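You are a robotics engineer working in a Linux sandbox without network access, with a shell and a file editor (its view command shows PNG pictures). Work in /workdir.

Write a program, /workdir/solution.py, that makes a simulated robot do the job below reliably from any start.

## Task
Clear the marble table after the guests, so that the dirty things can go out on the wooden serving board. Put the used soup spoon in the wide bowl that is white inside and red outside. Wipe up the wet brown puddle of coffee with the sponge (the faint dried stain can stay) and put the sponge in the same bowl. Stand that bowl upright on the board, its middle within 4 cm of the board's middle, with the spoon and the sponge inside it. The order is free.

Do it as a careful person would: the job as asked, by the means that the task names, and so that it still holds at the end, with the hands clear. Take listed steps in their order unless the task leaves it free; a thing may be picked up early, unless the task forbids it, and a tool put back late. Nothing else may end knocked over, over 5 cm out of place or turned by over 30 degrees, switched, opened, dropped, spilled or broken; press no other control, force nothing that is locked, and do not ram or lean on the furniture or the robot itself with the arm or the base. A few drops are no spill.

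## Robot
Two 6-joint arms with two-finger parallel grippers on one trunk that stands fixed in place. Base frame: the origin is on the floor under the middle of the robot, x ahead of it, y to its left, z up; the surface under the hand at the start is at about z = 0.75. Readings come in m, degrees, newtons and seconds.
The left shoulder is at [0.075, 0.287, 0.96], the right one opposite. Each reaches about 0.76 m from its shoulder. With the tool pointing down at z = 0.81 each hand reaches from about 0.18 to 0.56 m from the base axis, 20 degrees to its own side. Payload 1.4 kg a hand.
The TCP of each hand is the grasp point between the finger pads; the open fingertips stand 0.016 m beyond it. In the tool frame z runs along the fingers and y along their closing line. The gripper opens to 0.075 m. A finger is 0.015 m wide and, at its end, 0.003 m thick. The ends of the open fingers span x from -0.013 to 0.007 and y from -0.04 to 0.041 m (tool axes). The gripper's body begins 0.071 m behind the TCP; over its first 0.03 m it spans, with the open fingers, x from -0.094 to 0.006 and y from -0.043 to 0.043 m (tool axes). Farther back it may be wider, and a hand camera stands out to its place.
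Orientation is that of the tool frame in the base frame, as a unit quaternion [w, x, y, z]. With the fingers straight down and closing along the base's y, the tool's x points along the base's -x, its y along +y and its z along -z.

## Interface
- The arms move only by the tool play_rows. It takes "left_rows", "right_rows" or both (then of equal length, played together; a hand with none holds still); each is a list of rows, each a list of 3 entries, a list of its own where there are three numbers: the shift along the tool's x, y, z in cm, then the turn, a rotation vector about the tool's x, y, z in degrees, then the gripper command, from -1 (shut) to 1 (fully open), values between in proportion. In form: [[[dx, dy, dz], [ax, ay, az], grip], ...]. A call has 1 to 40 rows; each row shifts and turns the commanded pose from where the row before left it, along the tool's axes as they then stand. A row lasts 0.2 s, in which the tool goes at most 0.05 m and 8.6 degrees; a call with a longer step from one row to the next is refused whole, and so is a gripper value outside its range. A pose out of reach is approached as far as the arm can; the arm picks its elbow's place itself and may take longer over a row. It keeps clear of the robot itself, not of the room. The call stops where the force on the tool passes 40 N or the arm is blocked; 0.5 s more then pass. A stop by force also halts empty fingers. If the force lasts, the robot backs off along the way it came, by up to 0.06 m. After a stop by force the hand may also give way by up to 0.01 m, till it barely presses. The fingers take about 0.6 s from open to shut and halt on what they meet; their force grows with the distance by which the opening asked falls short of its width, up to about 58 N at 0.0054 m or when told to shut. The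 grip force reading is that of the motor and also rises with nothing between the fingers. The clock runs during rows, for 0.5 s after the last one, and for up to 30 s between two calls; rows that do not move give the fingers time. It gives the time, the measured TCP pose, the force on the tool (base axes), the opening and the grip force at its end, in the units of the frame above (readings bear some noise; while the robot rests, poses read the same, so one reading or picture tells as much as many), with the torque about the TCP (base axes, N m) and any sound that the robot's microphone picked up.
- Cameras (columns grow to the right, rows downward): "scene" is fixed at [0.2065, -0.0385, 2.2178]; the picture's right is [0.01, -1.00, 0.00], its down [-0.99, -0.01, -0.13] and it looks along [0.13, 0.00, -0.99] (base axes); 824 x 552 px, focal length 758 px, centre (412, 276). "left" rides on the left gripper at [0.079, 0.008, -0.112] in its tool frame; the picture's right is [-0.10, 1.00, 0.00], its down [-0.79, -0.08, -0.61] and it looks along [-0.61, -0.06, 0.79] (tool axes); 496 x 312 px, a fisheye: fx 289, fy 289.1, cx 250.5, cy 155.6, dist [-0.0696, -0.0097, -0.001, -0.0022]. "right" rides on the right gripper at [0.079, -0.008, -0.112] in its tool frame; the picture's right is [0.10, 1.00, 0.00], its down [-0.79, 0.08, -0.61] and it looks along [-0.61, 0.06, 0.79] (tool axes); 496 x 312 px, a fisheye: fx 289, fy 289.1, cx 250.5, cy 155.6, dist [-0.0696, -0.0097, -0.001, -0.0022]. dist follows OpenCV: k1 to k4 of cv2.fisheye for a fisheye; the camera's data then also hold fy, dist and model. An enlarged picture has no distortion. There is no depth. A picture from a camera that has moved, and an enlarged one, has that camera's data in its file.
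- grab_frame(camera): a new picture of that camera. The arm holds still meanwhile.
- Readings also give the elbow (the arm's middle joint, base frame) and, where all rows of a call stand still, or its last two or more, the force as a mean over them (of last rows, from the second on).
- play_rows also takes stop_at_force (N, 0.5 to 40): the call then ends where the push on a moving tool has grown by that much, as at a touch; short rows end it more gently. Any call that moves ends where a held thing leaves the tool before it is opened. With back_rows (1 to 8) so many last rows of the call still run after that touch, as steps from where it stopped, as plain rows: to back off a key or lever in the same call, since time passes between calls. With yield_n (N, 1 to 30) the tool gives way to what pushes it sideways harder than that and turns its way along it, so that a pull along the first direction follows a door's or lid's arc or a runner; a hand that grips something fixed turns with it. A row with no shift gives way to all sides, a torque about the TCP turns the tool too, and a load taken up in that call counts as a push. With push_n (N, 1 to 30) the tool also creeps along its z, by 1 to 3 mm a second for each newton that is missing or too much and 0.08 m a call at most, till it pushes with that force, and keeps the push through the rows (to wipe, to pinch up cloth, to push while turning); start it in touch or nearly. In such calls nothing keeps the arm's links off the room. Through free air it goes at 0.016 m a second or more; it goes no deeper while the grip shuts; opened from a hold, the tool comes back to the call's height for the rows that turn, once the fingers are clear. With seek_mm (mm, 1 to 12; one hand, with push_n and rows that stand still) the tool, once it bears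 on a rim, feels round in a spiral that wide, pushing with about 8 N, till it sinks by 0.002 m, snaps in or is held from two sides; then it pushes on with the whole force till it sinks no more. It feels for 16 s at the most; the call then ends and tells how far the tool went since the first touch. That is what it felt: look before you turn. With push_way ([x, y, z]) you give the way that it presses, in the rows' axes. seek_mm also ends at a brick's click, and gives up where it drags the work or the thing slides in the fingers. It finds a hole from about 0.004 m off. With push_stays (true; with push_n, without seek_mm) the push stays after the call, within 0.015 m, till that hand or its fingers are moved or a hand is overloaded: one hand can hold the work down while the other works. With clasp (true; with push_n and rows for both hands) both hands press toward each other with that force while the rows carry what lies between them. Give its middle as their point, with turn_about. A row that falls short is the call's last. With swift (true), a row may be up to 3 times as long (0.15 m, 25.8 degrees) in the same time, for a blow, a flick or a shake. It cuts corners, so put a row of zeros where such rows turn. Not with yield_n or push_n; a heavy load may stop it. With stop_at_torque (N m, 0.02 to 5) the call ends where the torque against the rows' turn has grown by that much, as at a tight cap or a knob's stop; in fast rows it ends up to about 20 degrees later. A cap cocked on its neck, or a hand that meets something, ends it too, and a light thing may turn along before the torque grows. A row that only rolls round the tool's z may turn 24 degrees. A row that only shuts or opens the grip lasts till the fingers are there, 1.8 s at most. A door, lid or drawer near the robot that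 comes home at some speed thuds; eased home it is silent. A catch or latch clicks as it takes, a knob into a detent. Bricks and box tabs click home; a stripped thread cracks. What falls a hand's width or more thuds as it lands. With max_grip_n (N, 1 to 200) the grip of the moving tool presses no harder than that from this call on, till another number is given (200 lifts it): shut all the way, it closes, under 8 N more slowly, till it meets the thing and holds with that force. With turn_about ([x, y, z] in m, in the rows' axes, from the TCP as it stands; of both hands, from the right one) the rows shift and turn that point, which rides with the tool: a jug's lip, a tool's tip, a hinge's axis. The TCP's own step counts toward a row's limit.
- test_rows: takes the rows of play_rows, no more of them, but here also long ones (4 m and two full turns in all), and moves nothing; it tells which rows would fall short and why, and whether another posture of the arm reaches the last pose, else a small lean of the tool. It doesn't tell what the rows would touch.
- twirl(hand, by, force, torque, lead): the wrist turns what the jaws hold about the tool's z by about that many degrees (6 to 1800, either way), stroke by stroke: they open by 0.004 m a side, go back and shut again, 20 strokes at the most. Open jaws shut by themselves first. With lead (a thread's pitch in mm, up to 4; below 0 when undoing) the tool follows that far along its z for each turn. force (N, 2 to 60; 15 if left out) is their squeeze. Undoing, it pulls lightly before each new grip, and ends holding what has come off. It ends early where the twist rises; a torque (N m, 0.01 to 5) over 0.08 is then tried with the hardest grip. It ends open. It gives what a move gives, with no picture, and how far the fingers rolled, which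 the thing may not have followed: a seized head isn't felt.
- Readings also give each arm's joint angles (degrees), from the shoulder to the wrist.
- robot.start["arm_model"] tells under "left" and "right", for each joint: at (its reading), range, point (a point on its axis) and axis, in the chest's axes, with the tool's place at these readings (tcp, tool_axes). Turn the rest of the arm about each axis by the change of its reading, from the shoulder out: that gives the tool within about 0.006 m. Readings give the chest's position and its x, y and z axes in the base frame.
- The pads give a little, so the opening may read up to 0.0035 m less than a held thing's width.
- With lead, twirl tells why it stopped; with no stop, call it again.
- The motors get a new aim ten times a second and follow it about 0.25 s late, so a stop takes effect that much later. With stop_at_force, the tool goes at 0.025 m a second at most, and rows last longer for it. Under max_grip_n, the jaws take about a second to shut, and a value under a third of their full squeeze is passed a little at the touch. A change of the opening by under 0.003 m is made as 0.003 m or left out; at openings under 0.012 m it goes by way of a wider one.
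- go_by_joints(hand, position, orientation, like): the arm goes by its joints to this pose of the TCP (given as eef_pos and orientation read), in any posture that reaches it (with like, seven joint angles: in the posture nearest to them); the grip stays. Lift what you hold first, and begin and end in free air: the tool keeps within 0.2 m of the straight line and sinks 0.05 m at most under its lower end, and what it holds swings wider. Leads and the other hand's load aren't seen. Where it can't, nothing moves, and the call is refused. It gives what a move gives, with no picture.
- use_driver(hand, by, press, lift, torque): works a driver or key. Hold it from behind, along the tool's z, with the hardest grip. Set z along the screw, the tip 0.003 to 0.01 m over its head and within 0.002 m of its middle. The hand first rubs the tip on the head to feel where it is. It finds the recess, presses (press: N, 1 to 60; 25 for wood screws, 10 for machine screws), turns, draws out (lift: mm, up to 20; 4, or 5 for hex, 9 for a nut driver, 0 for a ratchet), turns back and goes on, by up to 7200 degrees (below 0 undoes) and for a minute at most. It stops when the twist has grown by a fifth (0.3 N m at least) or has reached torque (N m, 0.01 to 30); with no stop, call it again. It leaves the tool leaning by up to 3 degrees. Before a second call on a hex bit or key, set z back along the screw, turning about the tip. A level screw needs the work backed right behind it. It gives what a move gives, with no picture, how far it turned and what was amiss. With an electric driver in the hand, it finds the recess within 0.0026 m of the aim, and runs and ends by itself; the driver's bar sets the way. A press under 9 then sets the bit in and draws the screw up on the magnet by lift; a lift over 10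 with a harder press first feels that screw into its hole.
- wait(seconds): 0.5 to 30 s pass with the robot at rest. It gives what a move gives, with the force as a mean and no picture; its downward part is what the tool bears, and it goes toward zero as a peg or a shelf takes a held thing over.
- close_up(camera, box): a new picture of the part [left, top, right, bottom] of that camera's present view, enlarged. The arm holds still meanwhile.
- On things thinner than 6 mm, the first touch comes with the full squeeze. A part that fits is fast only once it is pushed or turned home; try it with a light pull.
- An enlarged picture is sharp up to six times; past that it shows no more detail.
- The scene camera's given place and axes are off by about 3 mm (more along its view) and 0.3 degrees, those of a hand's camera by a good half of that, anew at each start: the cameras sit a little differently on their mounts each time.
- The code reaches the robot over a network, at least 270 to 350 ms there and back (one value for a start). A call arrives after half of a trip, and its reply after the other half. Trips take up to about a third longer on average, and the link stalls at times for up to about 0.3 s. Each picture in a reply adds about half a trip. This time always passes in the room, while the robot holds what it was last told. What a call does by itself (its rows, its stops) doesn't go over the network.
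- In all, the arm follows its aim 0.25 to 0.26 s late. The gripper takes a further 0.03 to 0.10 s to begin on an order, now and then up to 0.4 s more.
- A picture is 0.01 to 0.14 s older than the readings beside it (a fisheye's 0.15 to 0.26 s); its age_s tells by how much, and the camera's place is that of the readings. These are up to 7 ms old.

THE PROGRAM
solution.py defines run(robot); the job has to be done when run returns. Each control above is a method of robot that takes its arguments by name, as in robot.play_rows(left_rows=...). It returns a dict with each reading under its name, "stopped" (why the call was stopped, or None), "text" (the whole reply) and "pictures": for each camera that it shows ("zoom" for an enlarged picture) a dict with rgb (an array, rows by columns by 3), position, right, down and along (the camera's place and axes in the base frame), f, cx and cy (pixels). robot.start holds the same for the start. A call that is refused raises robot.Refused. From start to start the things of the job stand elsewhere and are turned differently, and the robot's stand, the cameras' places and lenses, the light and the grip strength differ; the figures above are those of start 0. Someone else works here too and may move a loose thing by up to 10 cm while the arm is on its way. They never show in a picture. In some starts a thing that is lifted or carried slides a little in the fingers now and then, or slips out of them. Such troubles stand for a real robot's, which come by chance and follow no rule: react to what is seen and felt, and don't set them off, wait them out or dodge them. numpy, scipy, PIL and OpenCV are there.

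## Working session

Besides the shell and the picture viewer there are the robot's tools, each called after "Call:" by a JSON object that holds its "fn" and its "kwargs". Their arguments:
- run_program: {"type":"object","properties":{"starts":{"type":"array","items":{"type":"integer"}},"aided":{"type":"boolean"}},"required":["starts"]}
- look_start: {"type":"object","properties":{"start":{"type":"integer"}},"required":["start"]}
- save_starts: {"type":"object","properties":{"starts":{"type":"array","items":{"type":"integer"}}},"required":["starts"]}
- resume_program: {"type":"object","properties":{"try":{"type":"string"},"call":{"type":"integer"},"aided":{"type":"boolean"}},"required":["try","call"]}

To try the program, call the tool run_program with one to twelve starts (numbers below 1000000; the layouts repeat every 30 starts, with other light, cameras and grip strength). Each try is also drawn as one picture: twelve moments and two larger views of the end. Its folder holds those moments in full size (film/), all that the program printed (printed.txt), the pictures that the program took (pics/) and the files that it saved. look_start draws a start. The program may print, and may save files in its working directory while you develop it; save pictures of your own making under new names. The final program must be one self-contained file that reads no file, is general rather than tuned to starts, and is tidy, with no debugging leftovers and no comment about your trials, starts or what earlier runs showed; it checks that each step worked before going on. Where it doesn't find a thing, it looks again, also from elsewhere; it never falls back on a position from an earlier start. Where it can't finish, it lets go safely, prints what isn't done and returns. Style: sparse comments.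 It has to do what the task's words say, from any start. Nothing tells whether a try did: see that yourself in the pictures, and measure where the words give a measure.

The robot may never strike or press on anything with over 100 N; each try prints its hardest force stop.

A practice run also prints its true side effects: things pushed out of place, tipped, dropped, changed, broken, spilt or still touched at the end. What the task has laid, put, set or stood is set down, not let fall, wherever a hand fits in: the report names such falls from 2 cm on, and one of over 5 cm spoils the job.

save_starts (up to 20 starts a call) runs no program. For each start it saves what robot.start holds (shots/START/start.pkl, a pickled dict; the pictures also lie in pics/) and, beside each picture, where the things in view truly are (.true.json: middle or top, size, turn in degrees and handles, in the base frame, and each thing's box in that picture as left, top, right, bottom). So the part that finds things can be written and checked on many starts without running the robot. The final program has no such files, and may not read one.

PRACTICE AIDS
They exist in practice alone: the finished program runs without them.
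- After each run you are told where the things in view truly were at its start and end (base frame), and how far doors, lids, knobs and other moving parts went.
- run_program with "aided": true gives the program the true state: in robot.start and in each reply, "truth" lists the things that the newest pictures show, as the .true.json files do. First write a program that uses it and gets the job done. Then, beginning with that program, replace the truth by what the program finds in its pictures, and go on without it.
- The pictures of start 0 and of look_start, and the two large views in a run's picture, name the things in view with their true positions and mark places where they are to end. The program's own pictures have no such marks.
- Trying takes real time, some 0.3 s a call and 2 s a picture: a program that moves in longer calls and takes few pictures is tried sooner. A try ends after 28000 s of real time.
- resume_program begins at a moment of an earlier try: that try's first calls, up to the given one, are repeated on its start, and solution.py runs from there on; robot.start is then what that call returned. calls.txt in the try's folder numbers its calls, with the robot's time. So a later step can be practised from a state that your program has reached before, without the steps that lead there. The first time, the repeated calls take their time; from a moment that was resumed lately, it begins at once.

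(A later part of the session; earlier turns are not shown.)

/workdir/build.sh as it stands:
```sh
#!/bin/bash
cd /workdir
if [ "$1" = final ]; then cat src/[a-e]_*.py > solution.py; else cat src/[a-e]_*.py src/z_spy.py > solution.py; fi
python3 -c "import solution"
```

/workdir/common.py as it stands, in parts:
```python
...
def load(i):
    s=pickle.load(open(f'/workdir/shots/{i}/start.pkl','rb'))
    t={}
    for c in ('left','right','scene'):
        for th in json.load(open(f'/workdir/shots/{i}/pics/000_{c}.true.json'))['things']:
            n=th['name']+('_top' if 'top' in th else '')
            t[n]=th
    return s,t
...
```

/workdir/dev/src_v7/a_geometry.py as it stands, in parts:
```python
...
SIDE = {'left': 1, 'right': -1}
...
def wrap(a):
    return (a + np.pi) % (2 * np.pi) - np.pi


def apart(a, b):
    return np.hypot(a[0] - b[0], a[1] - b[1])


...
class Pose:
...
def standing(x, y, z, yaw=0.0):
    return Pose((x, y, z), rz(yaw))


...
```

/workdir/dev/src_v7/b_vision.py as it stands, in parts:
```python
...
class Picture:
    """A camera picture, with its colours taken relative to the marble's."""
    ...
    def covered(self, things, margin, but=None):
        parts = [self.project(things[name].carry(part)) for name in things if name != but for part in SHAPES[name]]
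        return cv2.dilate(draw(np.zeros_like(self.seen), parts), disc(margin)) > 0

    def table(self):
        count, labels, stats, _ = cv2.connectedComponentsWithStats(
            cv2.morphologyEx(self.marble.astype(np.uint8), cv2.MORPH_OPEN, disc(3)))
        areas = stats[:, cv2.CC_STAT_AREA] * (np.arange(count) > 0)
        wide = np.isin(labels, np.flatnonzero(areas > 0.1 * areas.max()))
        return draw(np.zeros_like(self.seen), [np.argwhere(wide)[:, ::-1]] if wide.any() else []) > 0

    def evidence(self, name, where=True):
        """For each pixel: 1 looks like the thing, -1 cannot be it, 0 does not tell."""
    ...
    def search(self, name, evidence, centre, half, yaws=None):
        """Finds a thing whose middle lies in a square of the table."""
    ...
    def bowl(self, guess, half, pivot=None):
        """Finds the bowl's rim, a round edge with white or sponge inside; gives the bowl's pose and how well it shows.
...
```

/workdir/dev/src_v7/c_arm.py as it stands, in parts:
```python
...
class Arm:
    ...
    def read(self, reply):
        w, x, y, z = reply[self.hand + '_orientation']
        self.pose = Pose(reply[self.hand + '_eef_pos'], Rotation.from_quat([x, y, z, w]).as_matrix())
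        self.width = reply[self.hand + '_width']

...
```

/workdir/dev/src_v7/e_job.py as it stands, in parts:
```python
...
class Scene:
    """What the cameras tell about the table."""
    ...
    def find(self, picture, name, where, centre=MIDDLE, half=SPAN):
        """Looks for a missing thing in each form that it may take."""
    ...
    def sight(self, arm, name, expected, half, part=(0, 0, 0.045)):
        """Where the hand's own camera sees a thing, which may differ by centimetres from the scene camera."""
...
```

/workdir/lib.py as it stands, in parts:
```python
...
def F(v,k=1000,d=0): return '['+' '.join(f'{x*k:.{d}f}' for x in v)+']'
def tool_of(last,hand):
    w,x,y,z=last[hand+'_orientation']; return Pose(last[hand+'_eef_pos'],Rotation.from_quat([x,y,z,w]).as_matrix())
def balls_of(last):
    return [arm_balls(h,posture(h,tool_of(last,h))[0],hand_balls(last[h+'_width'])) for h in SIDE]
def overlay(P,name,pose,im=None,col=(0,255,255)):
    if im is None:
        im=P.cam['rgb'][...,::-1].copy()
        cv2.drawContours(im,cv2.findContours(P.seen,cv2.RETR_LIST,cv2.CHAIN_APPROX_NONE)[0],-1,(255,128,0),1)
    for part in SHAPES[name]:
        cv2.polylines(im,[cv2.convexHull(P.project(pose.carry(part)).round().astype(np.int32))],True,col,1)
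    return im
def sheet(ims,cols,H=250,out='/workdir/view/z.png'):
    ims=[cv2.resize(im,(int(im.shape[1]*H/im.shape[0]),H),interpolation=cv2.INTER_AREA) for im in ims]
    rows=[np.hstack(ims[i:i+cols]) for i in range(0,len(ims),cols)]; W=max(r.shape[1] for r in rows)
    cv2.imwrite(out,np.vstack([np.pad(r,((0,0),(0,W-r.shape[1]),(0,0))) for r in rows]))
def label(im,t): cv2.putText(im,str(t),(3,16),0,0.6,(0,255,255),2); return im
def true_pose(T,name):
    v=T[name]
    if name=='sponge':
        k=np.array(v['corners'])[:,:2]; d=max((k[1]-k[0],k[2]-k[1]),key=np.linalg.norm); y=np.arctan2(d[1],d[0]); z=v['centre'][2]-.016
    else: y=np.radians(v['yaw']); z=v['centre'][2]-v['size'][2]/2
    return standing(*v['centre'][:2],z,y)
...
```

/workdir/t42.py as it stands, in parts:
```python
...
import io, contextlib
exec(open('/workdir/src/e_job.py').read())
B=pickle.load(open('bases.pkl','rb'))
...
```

```bash
cd /workdir; ./build.sh; for d in runs/060_*; do echo "$d: $(grep -v '^[#=. -]' $d/printed.txt | cut -c1-90 | tr '\n' ';')"; done; for s in 210 211; do echo; grep -E '^(==|--|INJ)' runs/060_start$s/printed.txt | cut -c1-190; done
```

```text
runs/060_start210: the spoon is not where it was;INJECT spoon at 0.44 [448 -97 904] ['travel', 'lower_into_bowl', 'use'];dropped on purpose;the fingers missed the spoon;the spoon is not where it was;the spoon is not where it was;the spoon is not where it was;the fingers missed the spoon;INJECT sponge at 0.63 [533 228 816] ['travel', 'rub', 'use'];dropped on purpose;Not done: put the spoon in the bowl; stand the bowl on the middle of the board;;
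runs/060_start211: INJECT spoon at 0.66 [433 -169 946] ['travel', 'lower_into_bowl', 'use'];dropped on purpose;the fingers missed the spoon;the spoon is not where it was;the right arm fell short;the fingers missed the spoon;the fingers missed the spoon;INJECT sponge at 0.64 [522 182 894] ['travel', 'lower_into_bowl', 'use'];dropped on purpose;Not done: put the spoon in the bowl; put the sponge in the bowl; stand the bowl on the mid;;
runs/060_start212: the right arm was stopped: stopped in row 1 (right hand): the held thing left the tool; th;INJECT sponge at 0.41 [526 251 818] ['travel', 'rub', 'use'];dropped on purpose;All done.;;
runs/060_start213: INJECT spoon at 0.40 [401 -30 900] ['travel', 'lower_into_bowl', 'use'];dropped on purpose;INJECT sponge at 0.76 [483 273 812] ['travel', 'rub', 'use'];dropped on purpose;All done.;;
runs/060_start214: INJECT spoon at 0.51 [450 -81 914] ['travel', 'lower_into_bowl', 'use'];dropped on purpose;the right arm was stopped: stopped in row 4 (right hand): the held thing left the tool; th;INJECT sponge at 0.73 [517 -228 953] ['travel', 'lower_into_bowl', 'use'];dropped on purpose;All done.;;
runs/060_start215: the spoon is not where it was;the right arm was stopped: stopped in row 4 (right hand): the held thing left the tool; th;INJECT spoon at 0.47 [465 7 882] ['travel', 'lower_into_bowl', 'use'];dropped on purpose;the left arm was stopped: stopped in row 8 (left hand): the held thing left the tool; the ;INJECT sponge at 0.61 [520 -102 951] ['travel', 'lower_into_bowl', 'use'];dropped on purpose;All done.;;
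runs/060_start216: INJECT spoon at 0.79 [460 -8 944] ['travel', 'lower_into_bowl', 'use'];dropped on purpose;INJECT sponge at 0.32 [505 53 866] ['travel', 'lower_into_bowl', 'use'];dropped on purpose;All done.;;
runs/060_start217: INJECT spoon at 0.78 [451 -155 946] ['travel', 'lower_into_bowl', 'use'];dropped on purpose;INJECT sponge at 0.79 [436 276 819] ['travel', 'rub', 'use'];dropped on purpose;All done.;;
runs/060_start218: INJECT spoon at 0.35 [444 -70 889] ['travel', 'lower_into_bowl', 'use'];dropped on purpose;INJECT sponge at 0.57 [529 142 816] ['travel', 'rub', 'use'];dropped on purpose;All done.;;
runs/060_start219: INJECT spoon at 0.48 [450 -113 948] ['travel', 'lower_into_bowl', 'use'];dropped on purpose;the fingers missed the spoon;the fingers missed the spoon;INJECT sponge at 0.57 [440 -148 924] ['travel', 'lower_into_bowl', 'use'];dropped on purpose;All done.;;

== survey {'bowl': ('[590 -16 750]', 0), 'board': ('[512 -226 750]', -4), 'sponge': ('[669 172 750]', 158), 'spoon': ('[298 18 750]', -121)} in  coffee 6053 sponge 
-- plan_bowl  ease 0.98 right 0.3s 
== survey {'bowl': ('[510 -224 768]', 0), 'board': ('[512 -226 750]', -4), 'sponge': ('[669 172 750]', 158), 'spoon': ('[297 18 750]', -121)} in  coffee 6047 sponge 
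-- plan_pick spoon ease 1.00 left 0.0s uses 24 best 1.00
-- plan_pick spoon ease 0.93 right 0.0s uses 5 best 0.93
== survey {'bowl': ('[510 -224 768]', 0), 'board': ('[512 -226 750]', -4), 'sponge': ('[669 172 750]', 158), 'spoon': ('[358 -29 750]', -124)} in  coffee 4589 sponge 
-- plan_pick spoon ease 1.00 left 0.0s uses 24 best 1.00
-- plan_pick spoon ease 0.93 right 0.0s uses 5 best 0.93
INJECT spoon at 0.44 [448 -97 904] ['travel', 'lower_into_bowl', 'use']
== survey {'bowl': ('[510 -224 768]', 0), 'board': ('[512 -226 750]', -4), 'sponge': ('[669 172 750]', 158), 'spoon': ('[477 -93 750]', -167)} in  coffee 4590 sponge 
-- plan_pick spoon ease -0.24 left 0.0s uses 24 best 1.00
-- plan_pick spoon ease -2.08 right 0.0s uses 5 best 0.93
-- plan_pick sponge ease -2.12 left 0.0s uses 16 best 1.00
-- plan_pick sponge ease -2.12 left 0.0s uses 10 best 1.00
-- plan_drag  ease 0.53 left 0.2s 
== survey {'bowl': ('[510 -224 768]', 0), 'board': ('[512 -226 750]', -4), 'sponge': ('[626 214 750]', 157), 'spoon': ('[477 -93 750]', -167)} in  coffee 4620 sponge 
-- plan_bowl  ease 0.96 right 0.2s 
== survey {'bowl': ('[578 50 750]', 0), 'board': ('[512 -226 750]', -4), 'sponge': ('[626 214 750]', 157), 'spoon': ('[476 -93 750]', -168)} in  coffee 4540 sponge 
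-- plan_pick spoon ease 0.78 right 0.0s uses 24 best 1.00
-- plan_pick spoon ease -2.13 left 0.0s uses 4 best 0.55
== survey {'bowl': ('[578 50 750]', 0), 'board': ('[512 -226 750]', -4), 'sponge': ('[626 214 750]', 157), 'spoon': ('[476 -93 750]', -167)} in  coffee 4521 sponge 
-- plan_pick spoon ease 0.78 right 0.0s uses 24 best 1.00
-- plan_pick spoon ease -2.13 left 0.0s uses 4 best 0.55
== survey {'bowl': ('[578 50 750]', 0), 'board': ('[512 -226 750]', -4), 'sponge': ('[626 214 750]', 157), 'spoon': ('[476 -93 750]', -167)} in  coffee 4538 sponge 
-- plan_pick spoon ease 0.78 right 0.0s uses 24 best 1.00
-- plan_pick spoon ease -2.13 left 0.0s uses 4 best 0.55
== survey {'bowl': ('[578 50 750]', 0), 'board': ('[512 -226 750]', -4), 'sponge': ('[626 214 750]', 157), 'spoon': ('[476 -93 750]', -167)} in  coffee 4526 sponge 
-- plan_pick spoon ease 0.78 right 0.0s uses 24 best 1.00
-- plan_pick spoon ease -2.13 left 0.0s uses 4 best 0.55
== survey {'bowl': ('[578 50 750]', 0), 'board': ('[512 -226 750]', -4), 'sponge': ('[626 214 750]', 157), 'spoon': ('[476 -93 750]', -167)} in  coffee 4526 sponge 
-- plan_pick spoon ease 0.78 right 0.0s uses 24 best 1.00
-- plan_pick spoon ease -2.13 left 0.0s uses 4 best 0.55
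== survey {'bowl': ('[578 50 750]', 0), 'board': ('[512 -226 750]', -4), 'sponge': ('[626 214 750]', 157), 'spoon': ('[476 -93 750]', -167)} in  coffee 4510 sponge 
-- plan_pick sponge ease 0.49 left 0.0s uses 16 best 1.00
-- plan_pick sponge ease 0.49 left 0.0s uses 8 best 0.94
INJECT sponge at 0.63 [533 228 816] ['travel', 'rub', 'use']
== survey {'bowl': ('[578 50 750]', 0), 'board': ('[512 -226 750]', -4), 'sponge': ('[538 217 750]', 163), 'spoon': ('[476 -93 750]', -167)} in  coffee 4493 sponge 
-- plan_pick sponge ease 0.41 left 0.0s uses 16 best 1.00
-- plan_pick sponge ease 0.41 left 0.0s uses 8 best 0.94
== survey {'bowl': ('[578 50 750]', 0), 'board': ('[512 -226 750]', -4), 'sponge': ('[500 264 750]', 121), 'spoon': ('[476 -93 750]', -167)} in  coffee None sponge 
-- plan_pick sponge ease 1.00 left 0.0s uses 16 best 1.00
-- plan_pick sponge ease 0.80 left 0.0s uses 10 best 0.80
== survey {'bowl': ('[578 50 750]', 0), 'board': ('[512 -226 750]', -4), 'sponge': ('[578 48 795]', 103), 'spoon': ('[476 -93 750]', -167)} in {'sponge'} coffee None sponge 

== survey {'bowl': ('[632 4 750]', 0), 'board': ('[448 -250 750]', 2), 'sponge': ('[694 260 750]', 63), 'spoon': ('[356 27 750]', -55)} in  coffee 6033 sponge 
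-- plan_bowl  ease 0.98 right 0.2s 
== survey {'bowl': ('[476 -238 768]', 0), 'board': ('[448 -250 750]', 2), 'sponge': ('[694 260 750]', 63), 'spoon': ('[356 27 750]', -55)} in  coffee 6037 sponge 
-- plan_bowl  ease 1.03 right 0.2s 
== survey {'bowl': ('[452 -244 768]', 0), 'board': ('[448 -250 750]', 2), 'sponge': ('[694 260 750]', 63), 'spoon': ('[356 27 750]', -55)} in  coffee 6033 sponge 
-- plan_pick spoon ease 1.00 left 0.0s uses 24 best 1.00
-- plan_pick spoon ease 0.93 right 0.0s uses 5 best 0.93
INJECT spoon at 0.66 [433 -169 946] ['travel', 'lower_into_bowl', 'use']
== survey {'bowl': ('[452 -244 768]', 0), 'board': ('[448 -250 750]', 2), 'sponge': ('[694 260 750]', 63), 'spoon': ('[516 -136 750]', -175)} in  coffee 6040 sponge 
-- plan_bowl  ease 1.00 right 0.3s 
== survey {'bowl': ('[434 48 750]', 0), 'board': ('[448 -250 750]', 2), 'sponge': ('[694 260 750]', 63), 'spoon': ('[491 -114 750]', -172)} in  coffee 4611 sponge 
-- plan_pick spoon ease 0.96 right 0.0s uses 24 best 1.00
-- plan_pick spoon ease -2.08 right 0.0s uses 10 best 0.93
== survey {'bowl': ('[434 48 750]', 0), 'board': ('[448 -250 750]', 2), 'sponge': ('[694 260 750]', 63), 'spoon': ('[491 -113 750]', -171)} in  coffee 4634 sponge 
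-- plan_pick spoon ease 0.96 right 0.0s uses 24 best 1.00
-- plan_pick spoon ease -2.08 right 0.0s uses 10 best 0.93
== survey {'bowl': ('[434 48 750]', 0), 'board': ('[448 -250 750]', 2), 'sponge': ('[694 260 750]', 63), 'spoon': ('[387 -137 750]', 169)} in  coffee 4625 sponge 
-- plan_pick spoon ease 0.37 left 0.0s uses 24 best 1.00
-- plan_pick spoon ease 0.04 right 0.0s uses 10 best 0.93
== survey {'bowl': ('[434 48 750]', 0), 'board': ('[448 -250 750]', 2), 'sponge': ('[694 260 750]', 63), 'spoon': ('[409 -142 750]', -179)} in  coffee 4623 sponge 
-- plan_bowl  ease 1.00 left 0.3s 
== survey {'bowl': ('[482 46 750]', 0), 'board': ('[448 -250 750]', 2), 'sponge': ('[694 260 750]', 63), 'spoon': ('[410 -142 750]', -180)} in  coffee 4599 sponge 
-- plan_pick spoon ease -0.06 right 0.0s uses 24 best 1.00
-- plan_pick spoon ease -0.10 right 0.0s uses 10 best 0.93
-- plan_pick sponge ease -2.09 left 0.0s uses 16 best 1.00
-- plan_pick sponge ease -2.09 left 0.0s uses 8 best 0.87
-- plan_drag  ease 0.50 left 0.2s 
== survey {'bowl': ('[482 46 750]', 0), 'board': ('[448 -250 750]', 2), 'sponge': ('[574 270 750]', 63), 'spoon': ('[385 -137 750]', 169)} in  coffee 4579 sponge 
-- plan_pick spoon ease 0.38 right 0.0s uses 24 best 1.00
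-- plan_pick spoon ease 0.04 right 0.0s uses 10 best 0.93
== survey {'bowl': ('[482 46 750]', 0), 'board': ('[448 -250 750]', 2), 'sponge': ('[573 269 750]', 63), 'spoon': ('[409 -143 750]', -179)} in  coffee 4572 sponge 
-- plan_pick spoon ease -0.08 right 0.0s uses 24 best 1.00
-- plan_pick spoon ease -0.11 right 0.0s uses 10 best 0.93
-- plan_pick sponge ease 0.94 left 0.0s uses 16 best 1.00
-- plan_pick sponge ease 0.80 left 0.0s uses 8 best 0.87
== survey {'bowl': ('[482 46 750]', 0), 'board': ('[448 -250 750]', 2), 'sponge': ('[504 341 750]', 122), 'spoon': ('[387 -136 750]', 169)} in  coffee None sponge 
-- plan_pick spoon ease 0.41 right 0.0s uses 24 best 1.00
-- plan_pick spoon ease 0.05 right 0.0s uses 10 best 0.93
== survey {'bowl': ('[482 46 750]', 0), 'board': ('[448 -250 750]', 2), 'sponge': ('[504 341 750]', 122), 'spoon': ('[387 -136 750]', 169)} in  coffee None sponge 
-- plan_pick spoon ease 0.43 right 0.0s uses 24 best 1.00
-- plan_pick spoon ease 0.07 right 0.0s uses 10 best 0.93
== survey {'bowl': ('[482 46 750]', 0), 'board': ('[448 -250 750]', 2), 'sponge': ('[504 341 750]', 122), 'spoon': ('[998 423 750]', -141)} in  coffee None sponge 
-- plan_bowl  ease 1.00 right 0.3s 
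== survey {'bowl': ('[464 -234 768]', 0), 'board': ('[448 -250 750]', 2), 'sponge': ('[504 341 750]', 122), 'spoon': ('[515 -322 768]', -156)} in  coffee None sponge 
-- plan_bowl  ease 1.00 right 0.3s 
== survey {'bowl': ('[492 -54 750]', 0), 'board': ('[448 -250 750]', 2), 'sponge': ('[504 341 750]', 122), 'spoon': ('[409 -143 750]', 180)} in  coffee None sponge 
-- plan_bowl  ease 0.97 right 0.3s 
== survey {'bowl': ('[488 50 750]', 0), 'board': ('[448 -250 750]', 2), 'sponge': ('[504 341 750]', 122), 'spoon': ('[386 -136 750]', 169)} in  coffee None sponge 
-- plan_pick sponge ease 1.00 left 0.0s uses 16 best 1.00
-- plan_pick sponge ease 0.92 left 0.0s uses 14 best 0.92
INJECT sponge at 0.64 [522 182 894] ['travel', 'lower_into_bowl', 'use']
== survey {'bowl': ('[488 50 750]', 0), 'board': ('[448 -250 750]', 2), 'sponge': ('[595 172 750]', 150), 'spoon': ('[387 -137 750]', 169)} in  coffee None sponge on edge 
-- plan_pick sponge ease 0.02 left 0.0s uses 16 best 1.00
-- plan_pick sponge ease 0.02 left 0.0s uses 14 best 0.92
-- plan_drag  ease 0.59 left 0.2s 
== survey {'bowl': ('[488 50 750]', 0), 'board': ('[448 -250 750]', 2), 'sponge': ('[577 203 750]', 151), 'spoon': ('[387 -136 750]', 169)} in  coffee None sponge on edge 
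-- plan_pick sponge ease 0.71 left 0.0s uses 16 best 1.00
-- plan_pick sponge ease 0.71 left 0.0s uses 14 best 0.92
== survey {'bowl': ('[488 50 750]', 0), 'board': ('[448 -250 750]', 2), 'spoon': ('[388 -136 750]', 169)} in  coffee None sponge on edge 
```

View /workdir/runs/060_start211/film.png

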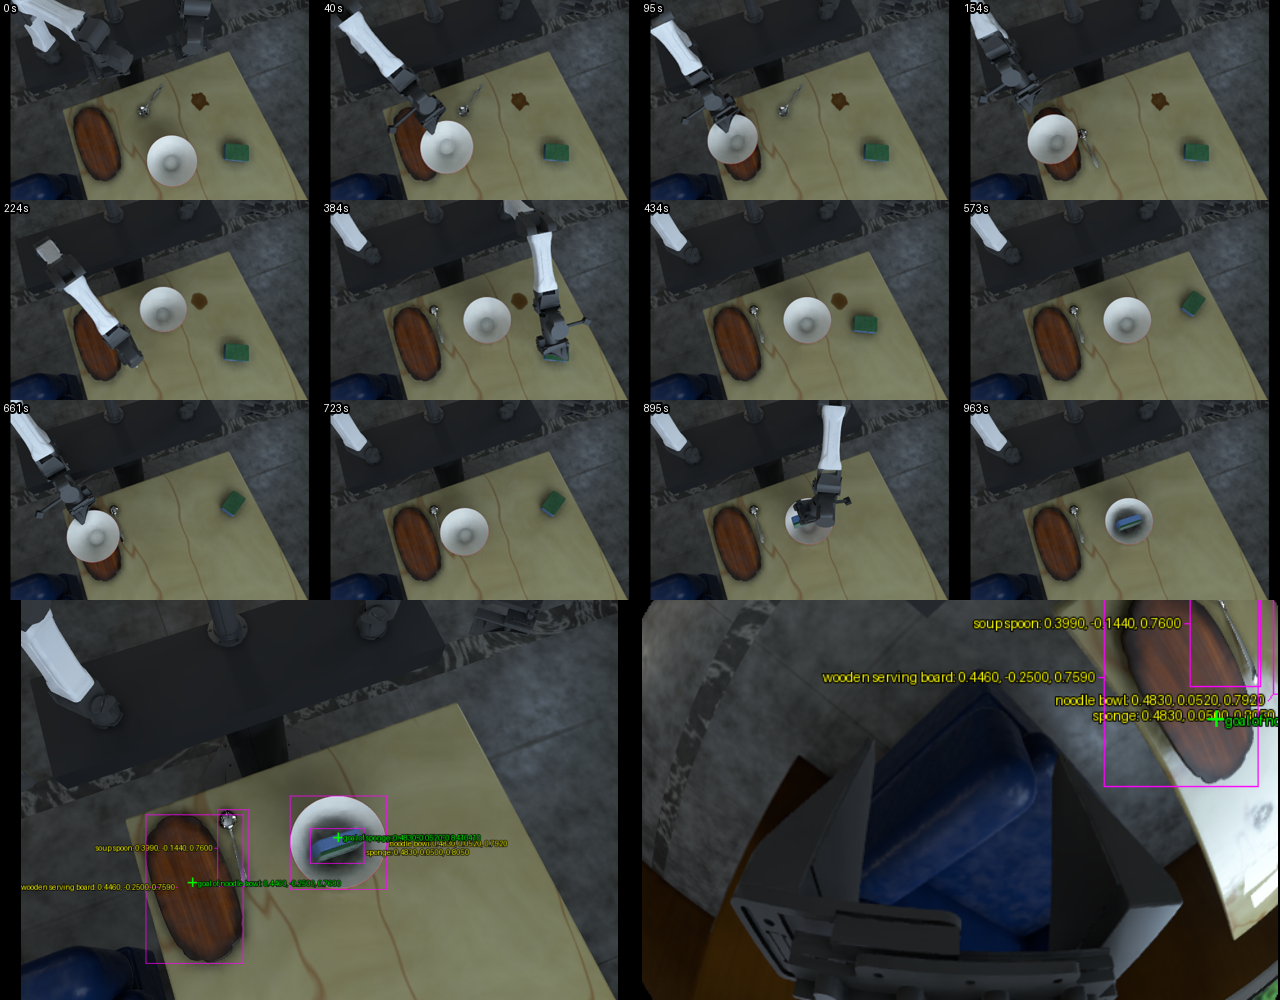

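```bash
cd /workdir && cat > t48.py <<'E'
from lib import *
# spoon sightings of runs: evidence overlay
ims=[]
for spec in sys.argv[1:]:
    run,ns=spec.split(':'); fr={f['n']:f for f in pickle.load(open(glob.glob(f'runs/{run}')[0]+'/frames.pkl','rb'))}
    for n in ns.split(','):
        f=fr[int(n)]; P=Picture(f['cam']); im=P.cam['rgb'][...,::-1].copy()
        e=P.evidence('spoon')>0; im[e]=im[e]//2+np.array([0,0,127],np.uint8)
        overlay(P,'spoon',Pose(*f['things']['spoon']),im)
        ims.append(label(im,f'{run[-3:]}:{n}'))
sheet(ims,3,312)
E
for s in 210 211 219; do echo $s; awk '/INJECT spoon/{p=1} /INJECT sponge/{p=0} p' runs/060_start$s/printed.txt | grep -E -A1 'sight|close_on|^the|touch_down' | grep -v '^--' | cut -c1-150 | head -48; done
```

```text
210
#59 pic left sight
   found [675 171 750] yaw 158 shift [6 -1] sure 1.00
#61 pic left sight
   found [675 173 750] yaw 158 shift [0 2] sure 1.00
#74 pic right sight
   found [516 -225 748] yaw 0 shift [6 -1] sure 0.84
#76 pic right sight
   found [517 -228 751] yaw 0 shift [7 -4] sure 0.86
#97 pic right sight
   found [469 -152 750] yaw -174 shift [-6 -59] sure 0.68
#99 pic right sight
   found [402 -171 750] yaw -157 shift [-67 -18] sure 0.84
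the fingers missed the spoon
#104 204s r _drop<recover p[374 -183 855] err[1 0 2] rot[0.9 -0.5 0.1] F[1 0 -5] w0.0 g38 
#111 pic right sight board[520 -223 759]t0y177
   found [547 -147 750] yaw 179 shift [71 -54] sure 0.17
#113 pic right sight
   found [470 -158 750] yaw -174 shift [-77 -11] sure 0.07
the spoon is not where it was
#114 221s r _drop<jaws p[540 -148 794] err[3 -1 -0] rot[0.0 -0.1 -0.2] F[-1 -1 1] w74.9 g0 
#122 pic right sight
   found [547 -145 750] yaw -179 shift [71 -52] sure 0.16
#124 pic right sight
   found [470 -158 750] yaw -174 shift [-76 -12] sure 0.05
the spoon is not where it was
#125 241s r _drop<jaws p[537 -147 794] err[1 -1 0] rot[0.0 0.2 -0.1] F[-3 -1 1] w74.9 g0 
#133 pic right sight
   found [549 -145 750] yaw -179 shift [73 -52] sure 0.13
#135 pic right sight
   found [524 -153 750] yaw 178 shift [-25 -8] sure -0.15
the spoon is not where it was
#136 260s r _drop<jaws p[540 -147 794] err[2 -2 0] rot[-0.0 -0.2 -0.5] F[-3 -1 0] w74.9 g0 
#144 pic right sight
   found [473 -153 750] yaw -171 shift [-3 -60] sure 0.68
#146 pic right sight
   found [411 -168 750] yaw -160 shift [-62 -15] sure 0.85
#148 pic right sight
   found [379 -189 750] yaw -124 shift [-32 -21] sure 0.32
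#150 pic right sight
   found [385 -277 750] yaw -79 shift [6 -88] sure 0.55
the fingers missed the spoon
#155 298s r _drop<recover p[390 -310 854] err[-0 -2 -0] rot[-0.4 0.2 0.2] F[-2 2 -4] w0.0 g35 
#162 pic left sight
   found [626 221 750] yaw 157 shift [0 7] sure 1.00
#164 pic left sight
   found [628 224 750] yaw 158 shift [2 3] sure 0.98
#166 pic left sight
   found [628 224 750] yaw 158 shift [0 0] sure 0.98
211
#73 pic right sight
   found [454 -243 770] yaw 0 shift [2 1] sure 0.91
#75 pic right sight
   found [454 -242 770] yaw 0 shift [2 2] sure 0.90
#99 pic right sight
   found [510 -131 750] yaw -174 shift [19 -17] sure 0.42
#101 pic right sight
   found [505 -133 750] yaw -171 shift [-5 -2] sure 0.59
the fingers missed the spoon
#107 226s r _drop<recover p[486 -138 843] err[-1 -1 -2] rot[0.0 0.7 0.2] F[1 -1 -2] w0.0 g10 
#117 pic right sight
   found [508 -132 750] yaw -173 shift [17 -19] sure 0.49
#119 pic right sight
   found [507 -133 750] yaw -171 shift [-1 -1] sure 0.56
#145 pic left sight
   found [373 -190 750] yaw -170 shift [-14 -53] sure -0.01
the spoon is not where it was
#146 298s l _drop<jaws p[373 -134 813] err[-1 0 -2] rot[0.1 -0.0 0.4] F[-2 4 1] w75.0 g0 
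#161 pic left sight
   found [428 47 742] yaw 0 shift [-6 -1] sure 0.68
#163 pic left sight
   found [434 43 739] yaw -0 shift [0 -5] sure 0.68
#185 pic left sight
   found [688 270 750] yaw 62 shift [-5 10] sure 0.99
#187 pic left sight
   found [689 272 750] yaw 63 shift [1 3] sure 0.98
#202 pic right sight
   found [347 -201 750] yaw -169 shift [-38 -64] sure 0.85
#204 pic right sight
   found [316 -194 750] yaw -154 shift [-31 7] sure 0.34
#206 pic right sight
   found [290 -205 750] yaw -148 shift [-26 -11] sure 0.36
the right arm fell short
#208 428s r _drop<jaws p[300 -201 790] err[1 2 2] rot[0.2 0.5 -0.3] F[-2 -0 -1] w74.4 g0 
#222 pic left sight
   found [567 277 750] yaw 62 shift [-6 8] sure 1.00
#224 pic left sight
   found [569 279 750] yaw 63 shift [2 2] sure 1.00
#274 pic right sight
   found [369 -195 750] yaw -169 shift [-18 -59] sure 0.74
#276 pic right sight
   found [330 -189 750] yaw -133 shift [-39 6] sure 0.58
#278 pic right sight
   found [314 -212 750] yaw -120 shift [-16 -22] sure 0.56
the fingers missed the spoon
#283 569s r _drop<recover p[293 -248 852] err[1 1 1] rot[-0.0 0.1 0.1] F[-1 1 -3] w0.0 g26 
#293 pic right sight
   found [370 -195 750] yaw -167 shift [-17 -59] sure 0.73
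219
#54 pic right sight
   found [452 -64 750] yaw -149 shift [-20 -3] sure 0.78
#56 pic right sight
   found [451 -67 750] yaw -148 shift [-1 -3] sure 0.54
the fingers missed the spoon
#63 121s r _drop<recover p[439 -77 846] err[4 0 4] rot[0.3 -0.5 -0.2] F[-0 -0 -2] w0.0 g6 
#73 pic right sight
   found [452 -68 750] yaw -148 shift [-23 -2] sure 0.74
#75 pic right sight
   found [452 -70 750] yaw -148 shift [0 -2] sure 0.57
the fingers missed the spoon
#81 154s r _drop<recover p[436 -82 842] err[0 -2 -1] rot[-0.3 0.3 -0.0] F[3 2 -3] w0.0 g13 
#91 pic right sight
   found [456 -65 750] yaw -148 shift [-18 1] sure 0.77
#93 pic right sight
   found [453 -69 750] yaw -148 shift [-3 -4] sure 0.57
#120 pic right sight
   found [418 -38 750] yaw 120 shift [-17 11] sure 0.72
#122 pic right sight
   found [419 -37 750] yaw 121 shift [1 1] sure 0.57
#132 pic right sight
   found [404 -257 766] yaw 0 shift [-0 7] sure 0.35
#134 pic right sight spoon[456 -270 898]t133y167
   found [403 -255 766] yaw 0 shift [-1 9] sure 0.44
#157 pic left sight
   found [665 146 750] yaw 41 shift [12 -7] sure 1.00
#159 pic left sight
   found [664 144 750] yaw 39 shift [-1 -1] sure 1.00
#171 pic left sight
   found [601 199 750] yaw 43 shift [16 6] sure 1.00
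#173 pic left sight
   found [595 197 750] yaw 43 shift [-6 -2] sure 1.00
#175 pic left sight sponge[585 197 766]top0.782
   found [594 194 750] yaw 45 shift [-1 -2] sure 1.00
#177 pic left sight
   found [591 191 750] yaw 43 shift [-3 -3] sure 1.00
#219 pic right sight
   found [448 33 750] yaw 144 shift [3 -3] sure 1.00
#221 pic right sight
   found [447 35 750] yaw 144 shift [-1 2] sure 0.98
#223 pic right sight
   found [441 40 750] yaw 145 shift [-6 5] sure 0.99
#225 pic right sight
   found [448 36 750] yaw 145 shift [7 -4] sure 0.98
#227 pic right sight
   found [446 36 750] yaw 144 shift [-2 0] sure 0.98
```

```bash
cd /workdir && python3 t48.py 060_start210:97,111,144 060_start211:99,101,145,202 060_start219:54,56; grep -A9 '^#101 pic' runs/060_start211/printed.txt | cut -c1-170;  grep -A9 '^#56 pic' runs/060_start219/printed.txt | cut -c1-170; grep -o "spoon\[[^ ]* [^ ]* [^ ]*" runs/060_start21[19]/printed.txt | head -24
```

```text
#101 pic right sight
   found [505 -133 750] yaw -171 shift [-5 -2] sure 0.59
#102 218s r _drop<line p[497 -137 770] err[-0 -2 1] rot[-0.3 0.3 -0.1] F[2 1 2] w50.4 g0 
#103 219s r _drop<line p[497 -136 768] err[-0 -1 5] rot[-0.2 0.3 -0.0] F[-3 -2 4] w50.4 g0 
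#104 220s r _drop<line p[497 -136 768] err[-0 -2 11] rot[-0.3 0.3 -0.1] F[-3 -2 6] w50.4 g0 
#105 221s r _drop<line p[498 -135 770] err[1 -1 5] rot[-0.0 0.2 0.1] F[-0 -1 1] w50.4 g0 
#106 224s r _drop<jaws p[500 -135 772] err[2 -0 6] rot[0.2 -0.1 0.1] F[-0 0 0] w0.0 g9 
the fingers missed the spoon
#107 226s r _drop<recover p[486 -138 843] err[-1 -1 -2] rot[0.0 0.7 0.2] F[1 -1 -2] w0.0 g10 
#108 230s r _drop<travel p[199 -450 1000] err[-1 -0 0] rot[-0.0 -0.1 0.0] F[3 -3 2] w0.0 g10 
#56 pic right sight
   found [451 -67 750] yaw -148 shift [-1 -3] sure 0.54
#57 111s r _drop<line p[448 -71 774] err[3 1 5] rot[0.4 -1.0 -0.1] F[0 1 2] w50.3 g0 
#58 112s r _drop<line p[447 -71 767] err[3 1 5] rot[0.4 -0.9 -0.1] F[-2 -0 2] w50.3 g0 
#59 113s r _drop<line p[447 -71 766] err[3 1 9] rot[0.4 -0.9 -0.1] F[-1 0 3] w50.3 g0 
#60 114s r _drop<line p[447 -71 765] err[3 1 15] rot[0.5 -0.7 -0.1] F[-2 -0 6] w50.3 g0 
#61 116s r _drop<line p[446 -72 767] err[2 -0 4] rot[0.3 -0.3 -0.1] F[1 2 -2] w50.3 g0 
#62 119s r _drop<jaws p[449 -71 770] err[4 1 6] rot[0.5 -0.7 -0.2] F[-1 -0 0] w0.0 g7 
the fingers missed the spoon
#63 121s r _drop<recover p[439 -77 846] err[4 0 4] rot[0.3 -0.5 -0.2] F[-0 -0 -2] w0.0 g6 
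runs/060_start211/printed.txt:spoon[352 27 759]t0y-54
runs/060_start211/printed.txt:spoon[510 -133 760]t178y-175
runs/060_start211/printed.txt:spoon[510 -134 760]t178y-175
runs/060_start211/printed.txt:spoon[399 -144 760]t178y177
runs/060_start219/printed.txt:spoon[391 -6 759]t0y-79
runs/060_start219/printed.txt:spoon[457 -57 760]t178y-146
runs/060_start219/printed.txt:spoon[459 -59 760]t178y-146
runs/060_start219/printed.txt:spoon[420 -36 760]t178y123
runs/060_start219/printed.txt:spoon[449 -275 923]t133y168
runs/060_start219/printed.txt:spoon[456 -270 898]t133y167
runs/060_start219/printed.txt:spoon[454 -268 826]t150y169
```

View /workdir/view/z.png

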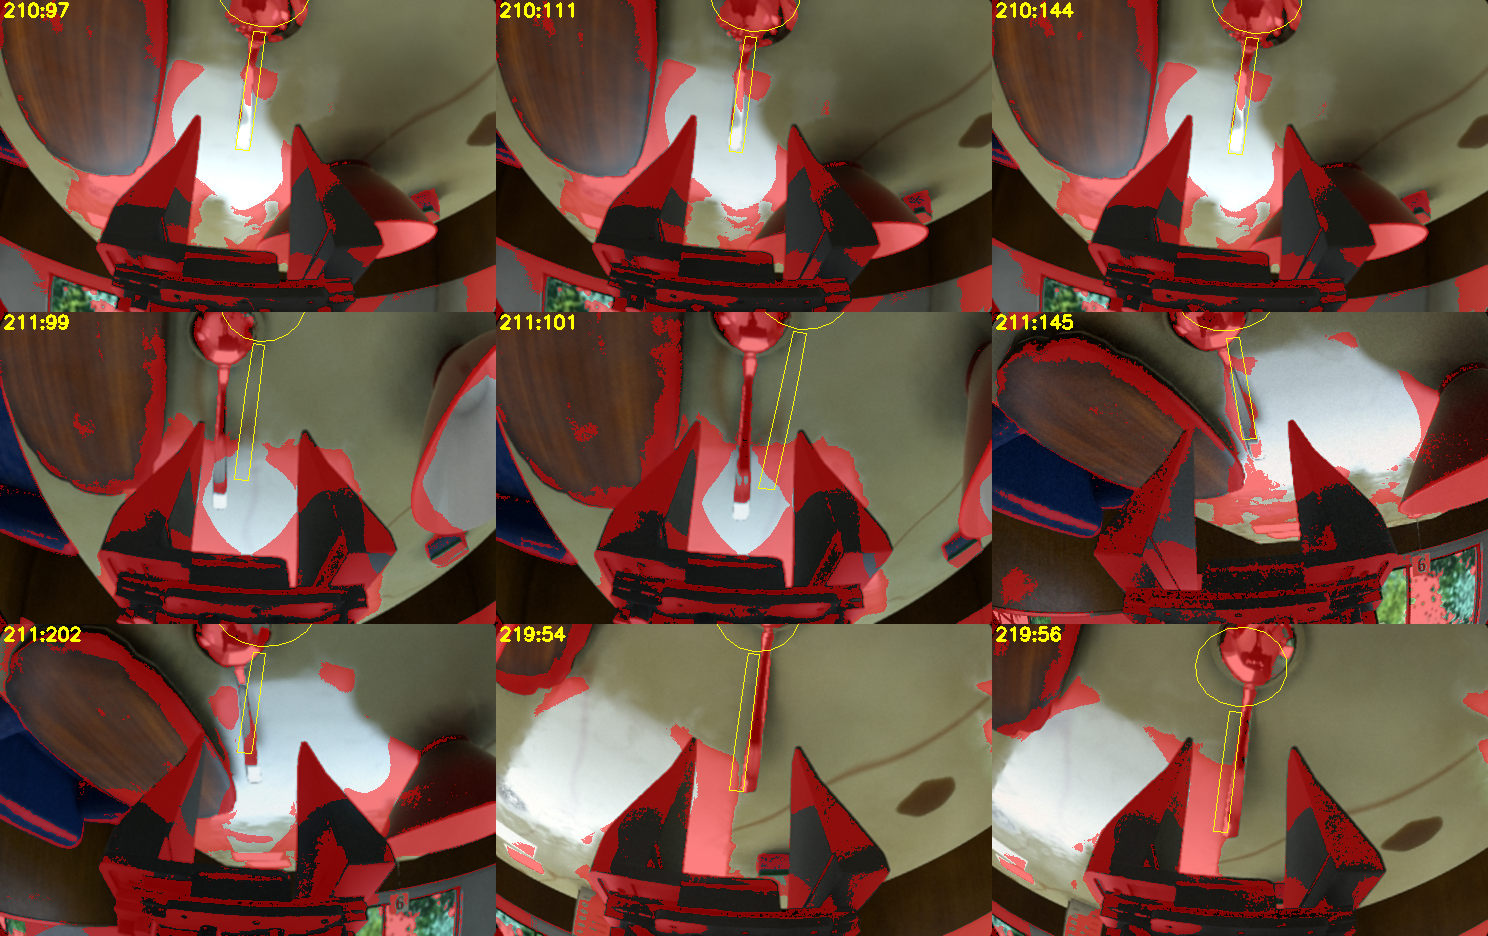

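```bash
cd /workdir && cat > t49.py <<'E'
from lib import *
import os
hand,scene,bowls=[],[],[]
for run in sorted(glob.glob('runs/0[4-9]*')):
    if int(run[5:8])<45 or not os.path.exists(run+'/frames.pkl'): continue
    fr=pickle.load(open(run+'/frames.pkl','rb')); log=open(run+'/printed.txt').read(); last=None
    for k,f in enumerate(fr):
        T=f['truth']; tag=f'{run[5:8]}_{run.split("start")[1]}:{f["n"]}'
        if f['who'][0]=='sight' and 'spoon' in f['things'] and f['things']['spoon'][0][2]<.78 and 'take' in f['who'][:3]:
            m=re.search(rf'#{f["n"]} pic.*\n   found \[(\S+) (\S+) (\S+)\] yaw (\S+) shift \[(\S+) (\S+)\] sure (\S+)',log)
            if not m: continue
            v=np.array(m.groups(),float); p,R=f['things']['spoon']; tool=min((tool_of(f['last'],h) for h in SIDE),key=lambda t:t.p[2])
            if apart(tool.p,p)>.12 or min(f['last'][h+'_width'] for h in SIDE)>.06: continue
            first=fr[k-1]['who'][0]!='sight'
            exp=Pose(p,R) if first or last is None else last
            last=standing(*v[:3]/1000,np.radians(v[3]))
            hand.append(dict(tag=tag,cam=f['cam'],last=f['last'],exp=(exp.p,exp.R),half=.055 if first else .02,old=v))
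        if f['who'][0]=='survey' and f['cam']['f']<1500 and f['cam'].get('model')!='fisheye' and 'spoon' in T and 'bowl' in T and (T['spoon']['centre'][2]<.79):
            if len(scene) and scene[-1]['tag'][:7]==tag[:7] and apart(scene[-1]['T']['spoon']['centre'],T['spoon']['centre'])<.003 and apart(scene[-1]['T']['bowl']['centre'],T['bowl']['centre'])<.003: continue
            scene.append(dict(tag=tag,cam=f['cam'],last=f['last'],T=T))
pickle.dump((hand,scene),open('spoons.pkl','wb')); print(len(hand),len(scene))
E
python3 t49.py; cat > t50.py <<'E'
from lib import *
exec(open('/workdir/src/e_job.py').read())
hand,scene=pickle.load(open('spoons.pkl','rb')); ims=[]
if 'h' in sys.argv[1]:
  sures=[]
  for d in hand:
    P=Picture(d['cam'],balls_of(d['last'])); exp=Pose(*d['exp'])
    J=Scene.__new__(Scene); J.forms={'spoon':'spoon'}; J.picture=lambda h:P
    res=[]; s0=P.search; P.search=lambda *a:(res.append(s0(*a)),res[-1])[1]
    ok=J.sight(type('A',(),{'hand':0}),'spoon',exp,d['half']); pose,sure=res[0]; sures.append(sure)
    dd=(pose.p-d['old'][:3]/1000)@pose.R
    if abs(dd[1])>.004 or abs(dd[0])>.012 or sure<.3 or not ok or d['tag'][:7] in ('060_210','060_211'):
        print(d['tag'],'diff',F(dd[:2]),'shift',F(((pose.p-exp.p)@pose.R)[:2]),f'sure {d["old"][6]:.2f}->{sure:.2f}',bool(ok))
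        im=P.cam['rgb'][...,::-1].copy(); e=P.evidence('spoon')>0; im[e]=im[e]//4*3+np.array([0,0,63],np.uint8)
        overlay(P,'spoon',standing(*d['old'][:3]/1000,np.radians(d['old'][3])),im,(255,0,255)); overlay(P,'spoon',pose,im); ims.append(label(im,d['tag'][4:]))
  print('sure pct',np.percentile(sures,[0,2,10,50]).round(2)); sheet(ims[:30],6,160)
if 's' in sys.argv[1]:
  errs=[]
  for d in scene:
    P=Picture(d['cam'],balls_of(d['last'])); J=Scene.__new__(Scene); J.forms={}; T=d['T']
    J.things={'bowl':P.bowl(true_pose(T,'bowl').p,.03)[0]}; off=J.things['bowl'].p-true_pose(T,'bowl').p
    res=[]; s0=P.search; P.search=lambda *a:(res.append(s0(*a)),res[-1])[1]
    ok=J.find(P,'spoon',P.table()&~P.covered(J.things,3)); pose,sure=res[0]; t=true_pose(T,'spoon')
    e=((pose.p-t.p-off)@t.R)[:2]; a=np.degrees(wrap(pose.yaw-t.yaw)); errs.append([*np.abs(e)*1000,abs(a),sure])
    if abs(e[0])>.012 or abs(e[1])>.006 or abs(a)>5 or sure<.65: print(d['tag'],F(pose.p),'err',F(e),round(a),round(sure,2),'tilt',T['spoon']['tilt'])
  print(np.percentile(errs,[5,50,90],axis=0).round(2))
E
(python3 t50.py s > /tmp/a.txt 2>&1 & python3 t50.py h > /tmp/b.txt 2>&1; wait); cat /tmp/a.txt /tmp/b.txt; tail -12 runs/060_start211/printed.txt | cut -c1-260 | grep -v '^\.\.\.'
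```

```text
252 196
060_211:67 [516 -136 750] err [-3 1] 0 0.48 tilt 178
060_211:91 [517 -135 750] err [-3 0] 0 0.45 tilt 178
060_211:137 [407 -145 750] err [-3 -1] -2 0.42 tilt 178
060_211:174 [411 -147 750] err [-8 1] -1 0.42 tilt 178
060_211:335 [513 -323 750] err [-119 172] 27 0.85 tilt 178
060_211:357 [411 -145 750] err [-8 -1] 0 0.4 tilt 178
060_211:384 [407 -146 750] err [-3 -0] -1 0.42 tilt 178
060_219:46 [456 -62 750] err [-1 0] 4 0.49 tilt 178
060_219:112 [421 -45 750] err [-4 -0] -3 0.47 tilt 178
[[0.08 0.1  0.03 0.7 ]
 [1.22 1.08 0.94 0.86]
 [2.99 2.35 1.94 0.94]]
057_181:34 diff [-0 -0] shift [25 66] sure -0.29->-0.29 False
059_193:35 diff [13 -0] shift [11 -2] sure 0.60->0.71 True
060_210:32 diff [0 -0] shift [6 86] sure 0.59->0.59 True
060_210:41 diff [-0 0] shift [-3 6] sure 0.84->0.84 True
060_210:43 diff [0 0] shift [-2 1] sure 0.73->0.73 True
060_210:97 diff [0 0] shift [13 58] sure 0.68->0.68 True
060_210:99 diff [-2 -0] shift [67 -9] sure 0.84->0.84 True
060_210:111 diff [-0 -0] shift [-72 53] sure 0.17->0.17 True
060_210:113 diff [0 0] shift [78 3] sure 0.07->0.07 False
060_210:122 diff [1 0] shift [-70 53] sure 0.16->0.16 True
060_210:124 diff [-53 -6] shift [24 9] sure 0.05->-0.13 False
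060_210:133 diff [-0 -0] shift [-72 54] sure 0.13->0.13 True
060_210:135 diff [55 -0] shift [81 5] sure -0.15->0.04 False
060_210:144 diff [1 0] shift [13 59] sure 0.68->0.68 True
060_210:146 diff [3 1] shift [66 -7] sure 0.85->0.85 True
060_210:148 diff [-13 -10] shift [26 -11] sure 0.32->-0.06 False
060_211:54 diff [0 -1] shift [-11 2] sure 0.80->0.80 True
060_211:56 diff [-0 0] shift [-1 -0] sure 0.84->0.84 True
060_211:99 diff [0 0] shift [-17 19] sure 0.42->0.42 True
060_211:101 diff [-4 10] shift [1 12] sure 0.59->0.26 True
060_211:117 diff [-0 -0] shift [-15 21] sure 0.49->0.49 True
060_211:119 diff [1 0] shift [2 1] sure 0.56->0.56 True
060_211:145 diff [0 0] shift [23 50] sure -0.01->-0.01 False
060_211:202 diff [-0 -0] shift [50 55] sure 0.85->0.85 True
060_211:204 diff [0 0] shift [25 -19] sure 0.34->0.34 True
060_211:206 diff [-0 -0] shift [28 -5] sure 0.36->0.36 True
060_211:274 diff [1 0] shift [29 54] sure 0.74->0.74 True
060_211:276 diff [-0 -0] shift [22 -33] sure 0.58->0.57 True
060_211:278 diff [0 -0] shift [28 -3] sure 0.56->0.56 True
060_211:293 diff [0 -0] shift [30 54] sure 0.73->0.73 True
060_211:295 diff [0 0] shift [24 -33] sure 0.54->0.53 True
060_211:297 diff [1 -1] shift [28 -3] sure 0.48->0.48 True
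sure pct [-0.29  0.07  0.55  0.73]
#482 954s l _drop<travel p[402 246 966] err[2 -4 -4] rot[0.6 -0.2 -0.2] F[-1 0 -0] w75.0 g0 
#483 pic left survey
#484 957s l _drop<travel p[202 448 996] err[2 -3 -4] rot[0.9 0.3 -0.2] F[2 0 -1] w75.0 g0 
#485 960s r _drop<travel p[406 -249 972] err[6 1 2] rot[0.0 -0.3 -0.7] F[-7 -1 -3] w75.0 g0 
#486 pic right survey
#487 963s r _drop<travel p[200 -448 1003] err[-0 2 3] rot[-0.2 0.6 -0.5] F[3 -1 2] w75.0 g0 
#488 pic zoom survey
== survey {'bowl': ('[488 50 750]', 0), 'board': ('[448 -250 750]', 2), 'spoon': ('[388 -136 750]', 169)} in  coffee None sponge on edge 
   bowl:1.54 board:0.93 bowl:1.50 handle:0.03 sponge:0.01 edge:0.47 sponge:0.00 edge:0.00 spoon:0.41 sponge:0.00 edge:0.00 spoon:0.50 sponge:0.00 edge:0.00 sponge:0.00 edge:0.00 sponge:0.00 edge:0.00 
Not done: put the spoon in the bowl; put the sponge in the bowl; stand the bowl on the middle of the board
```

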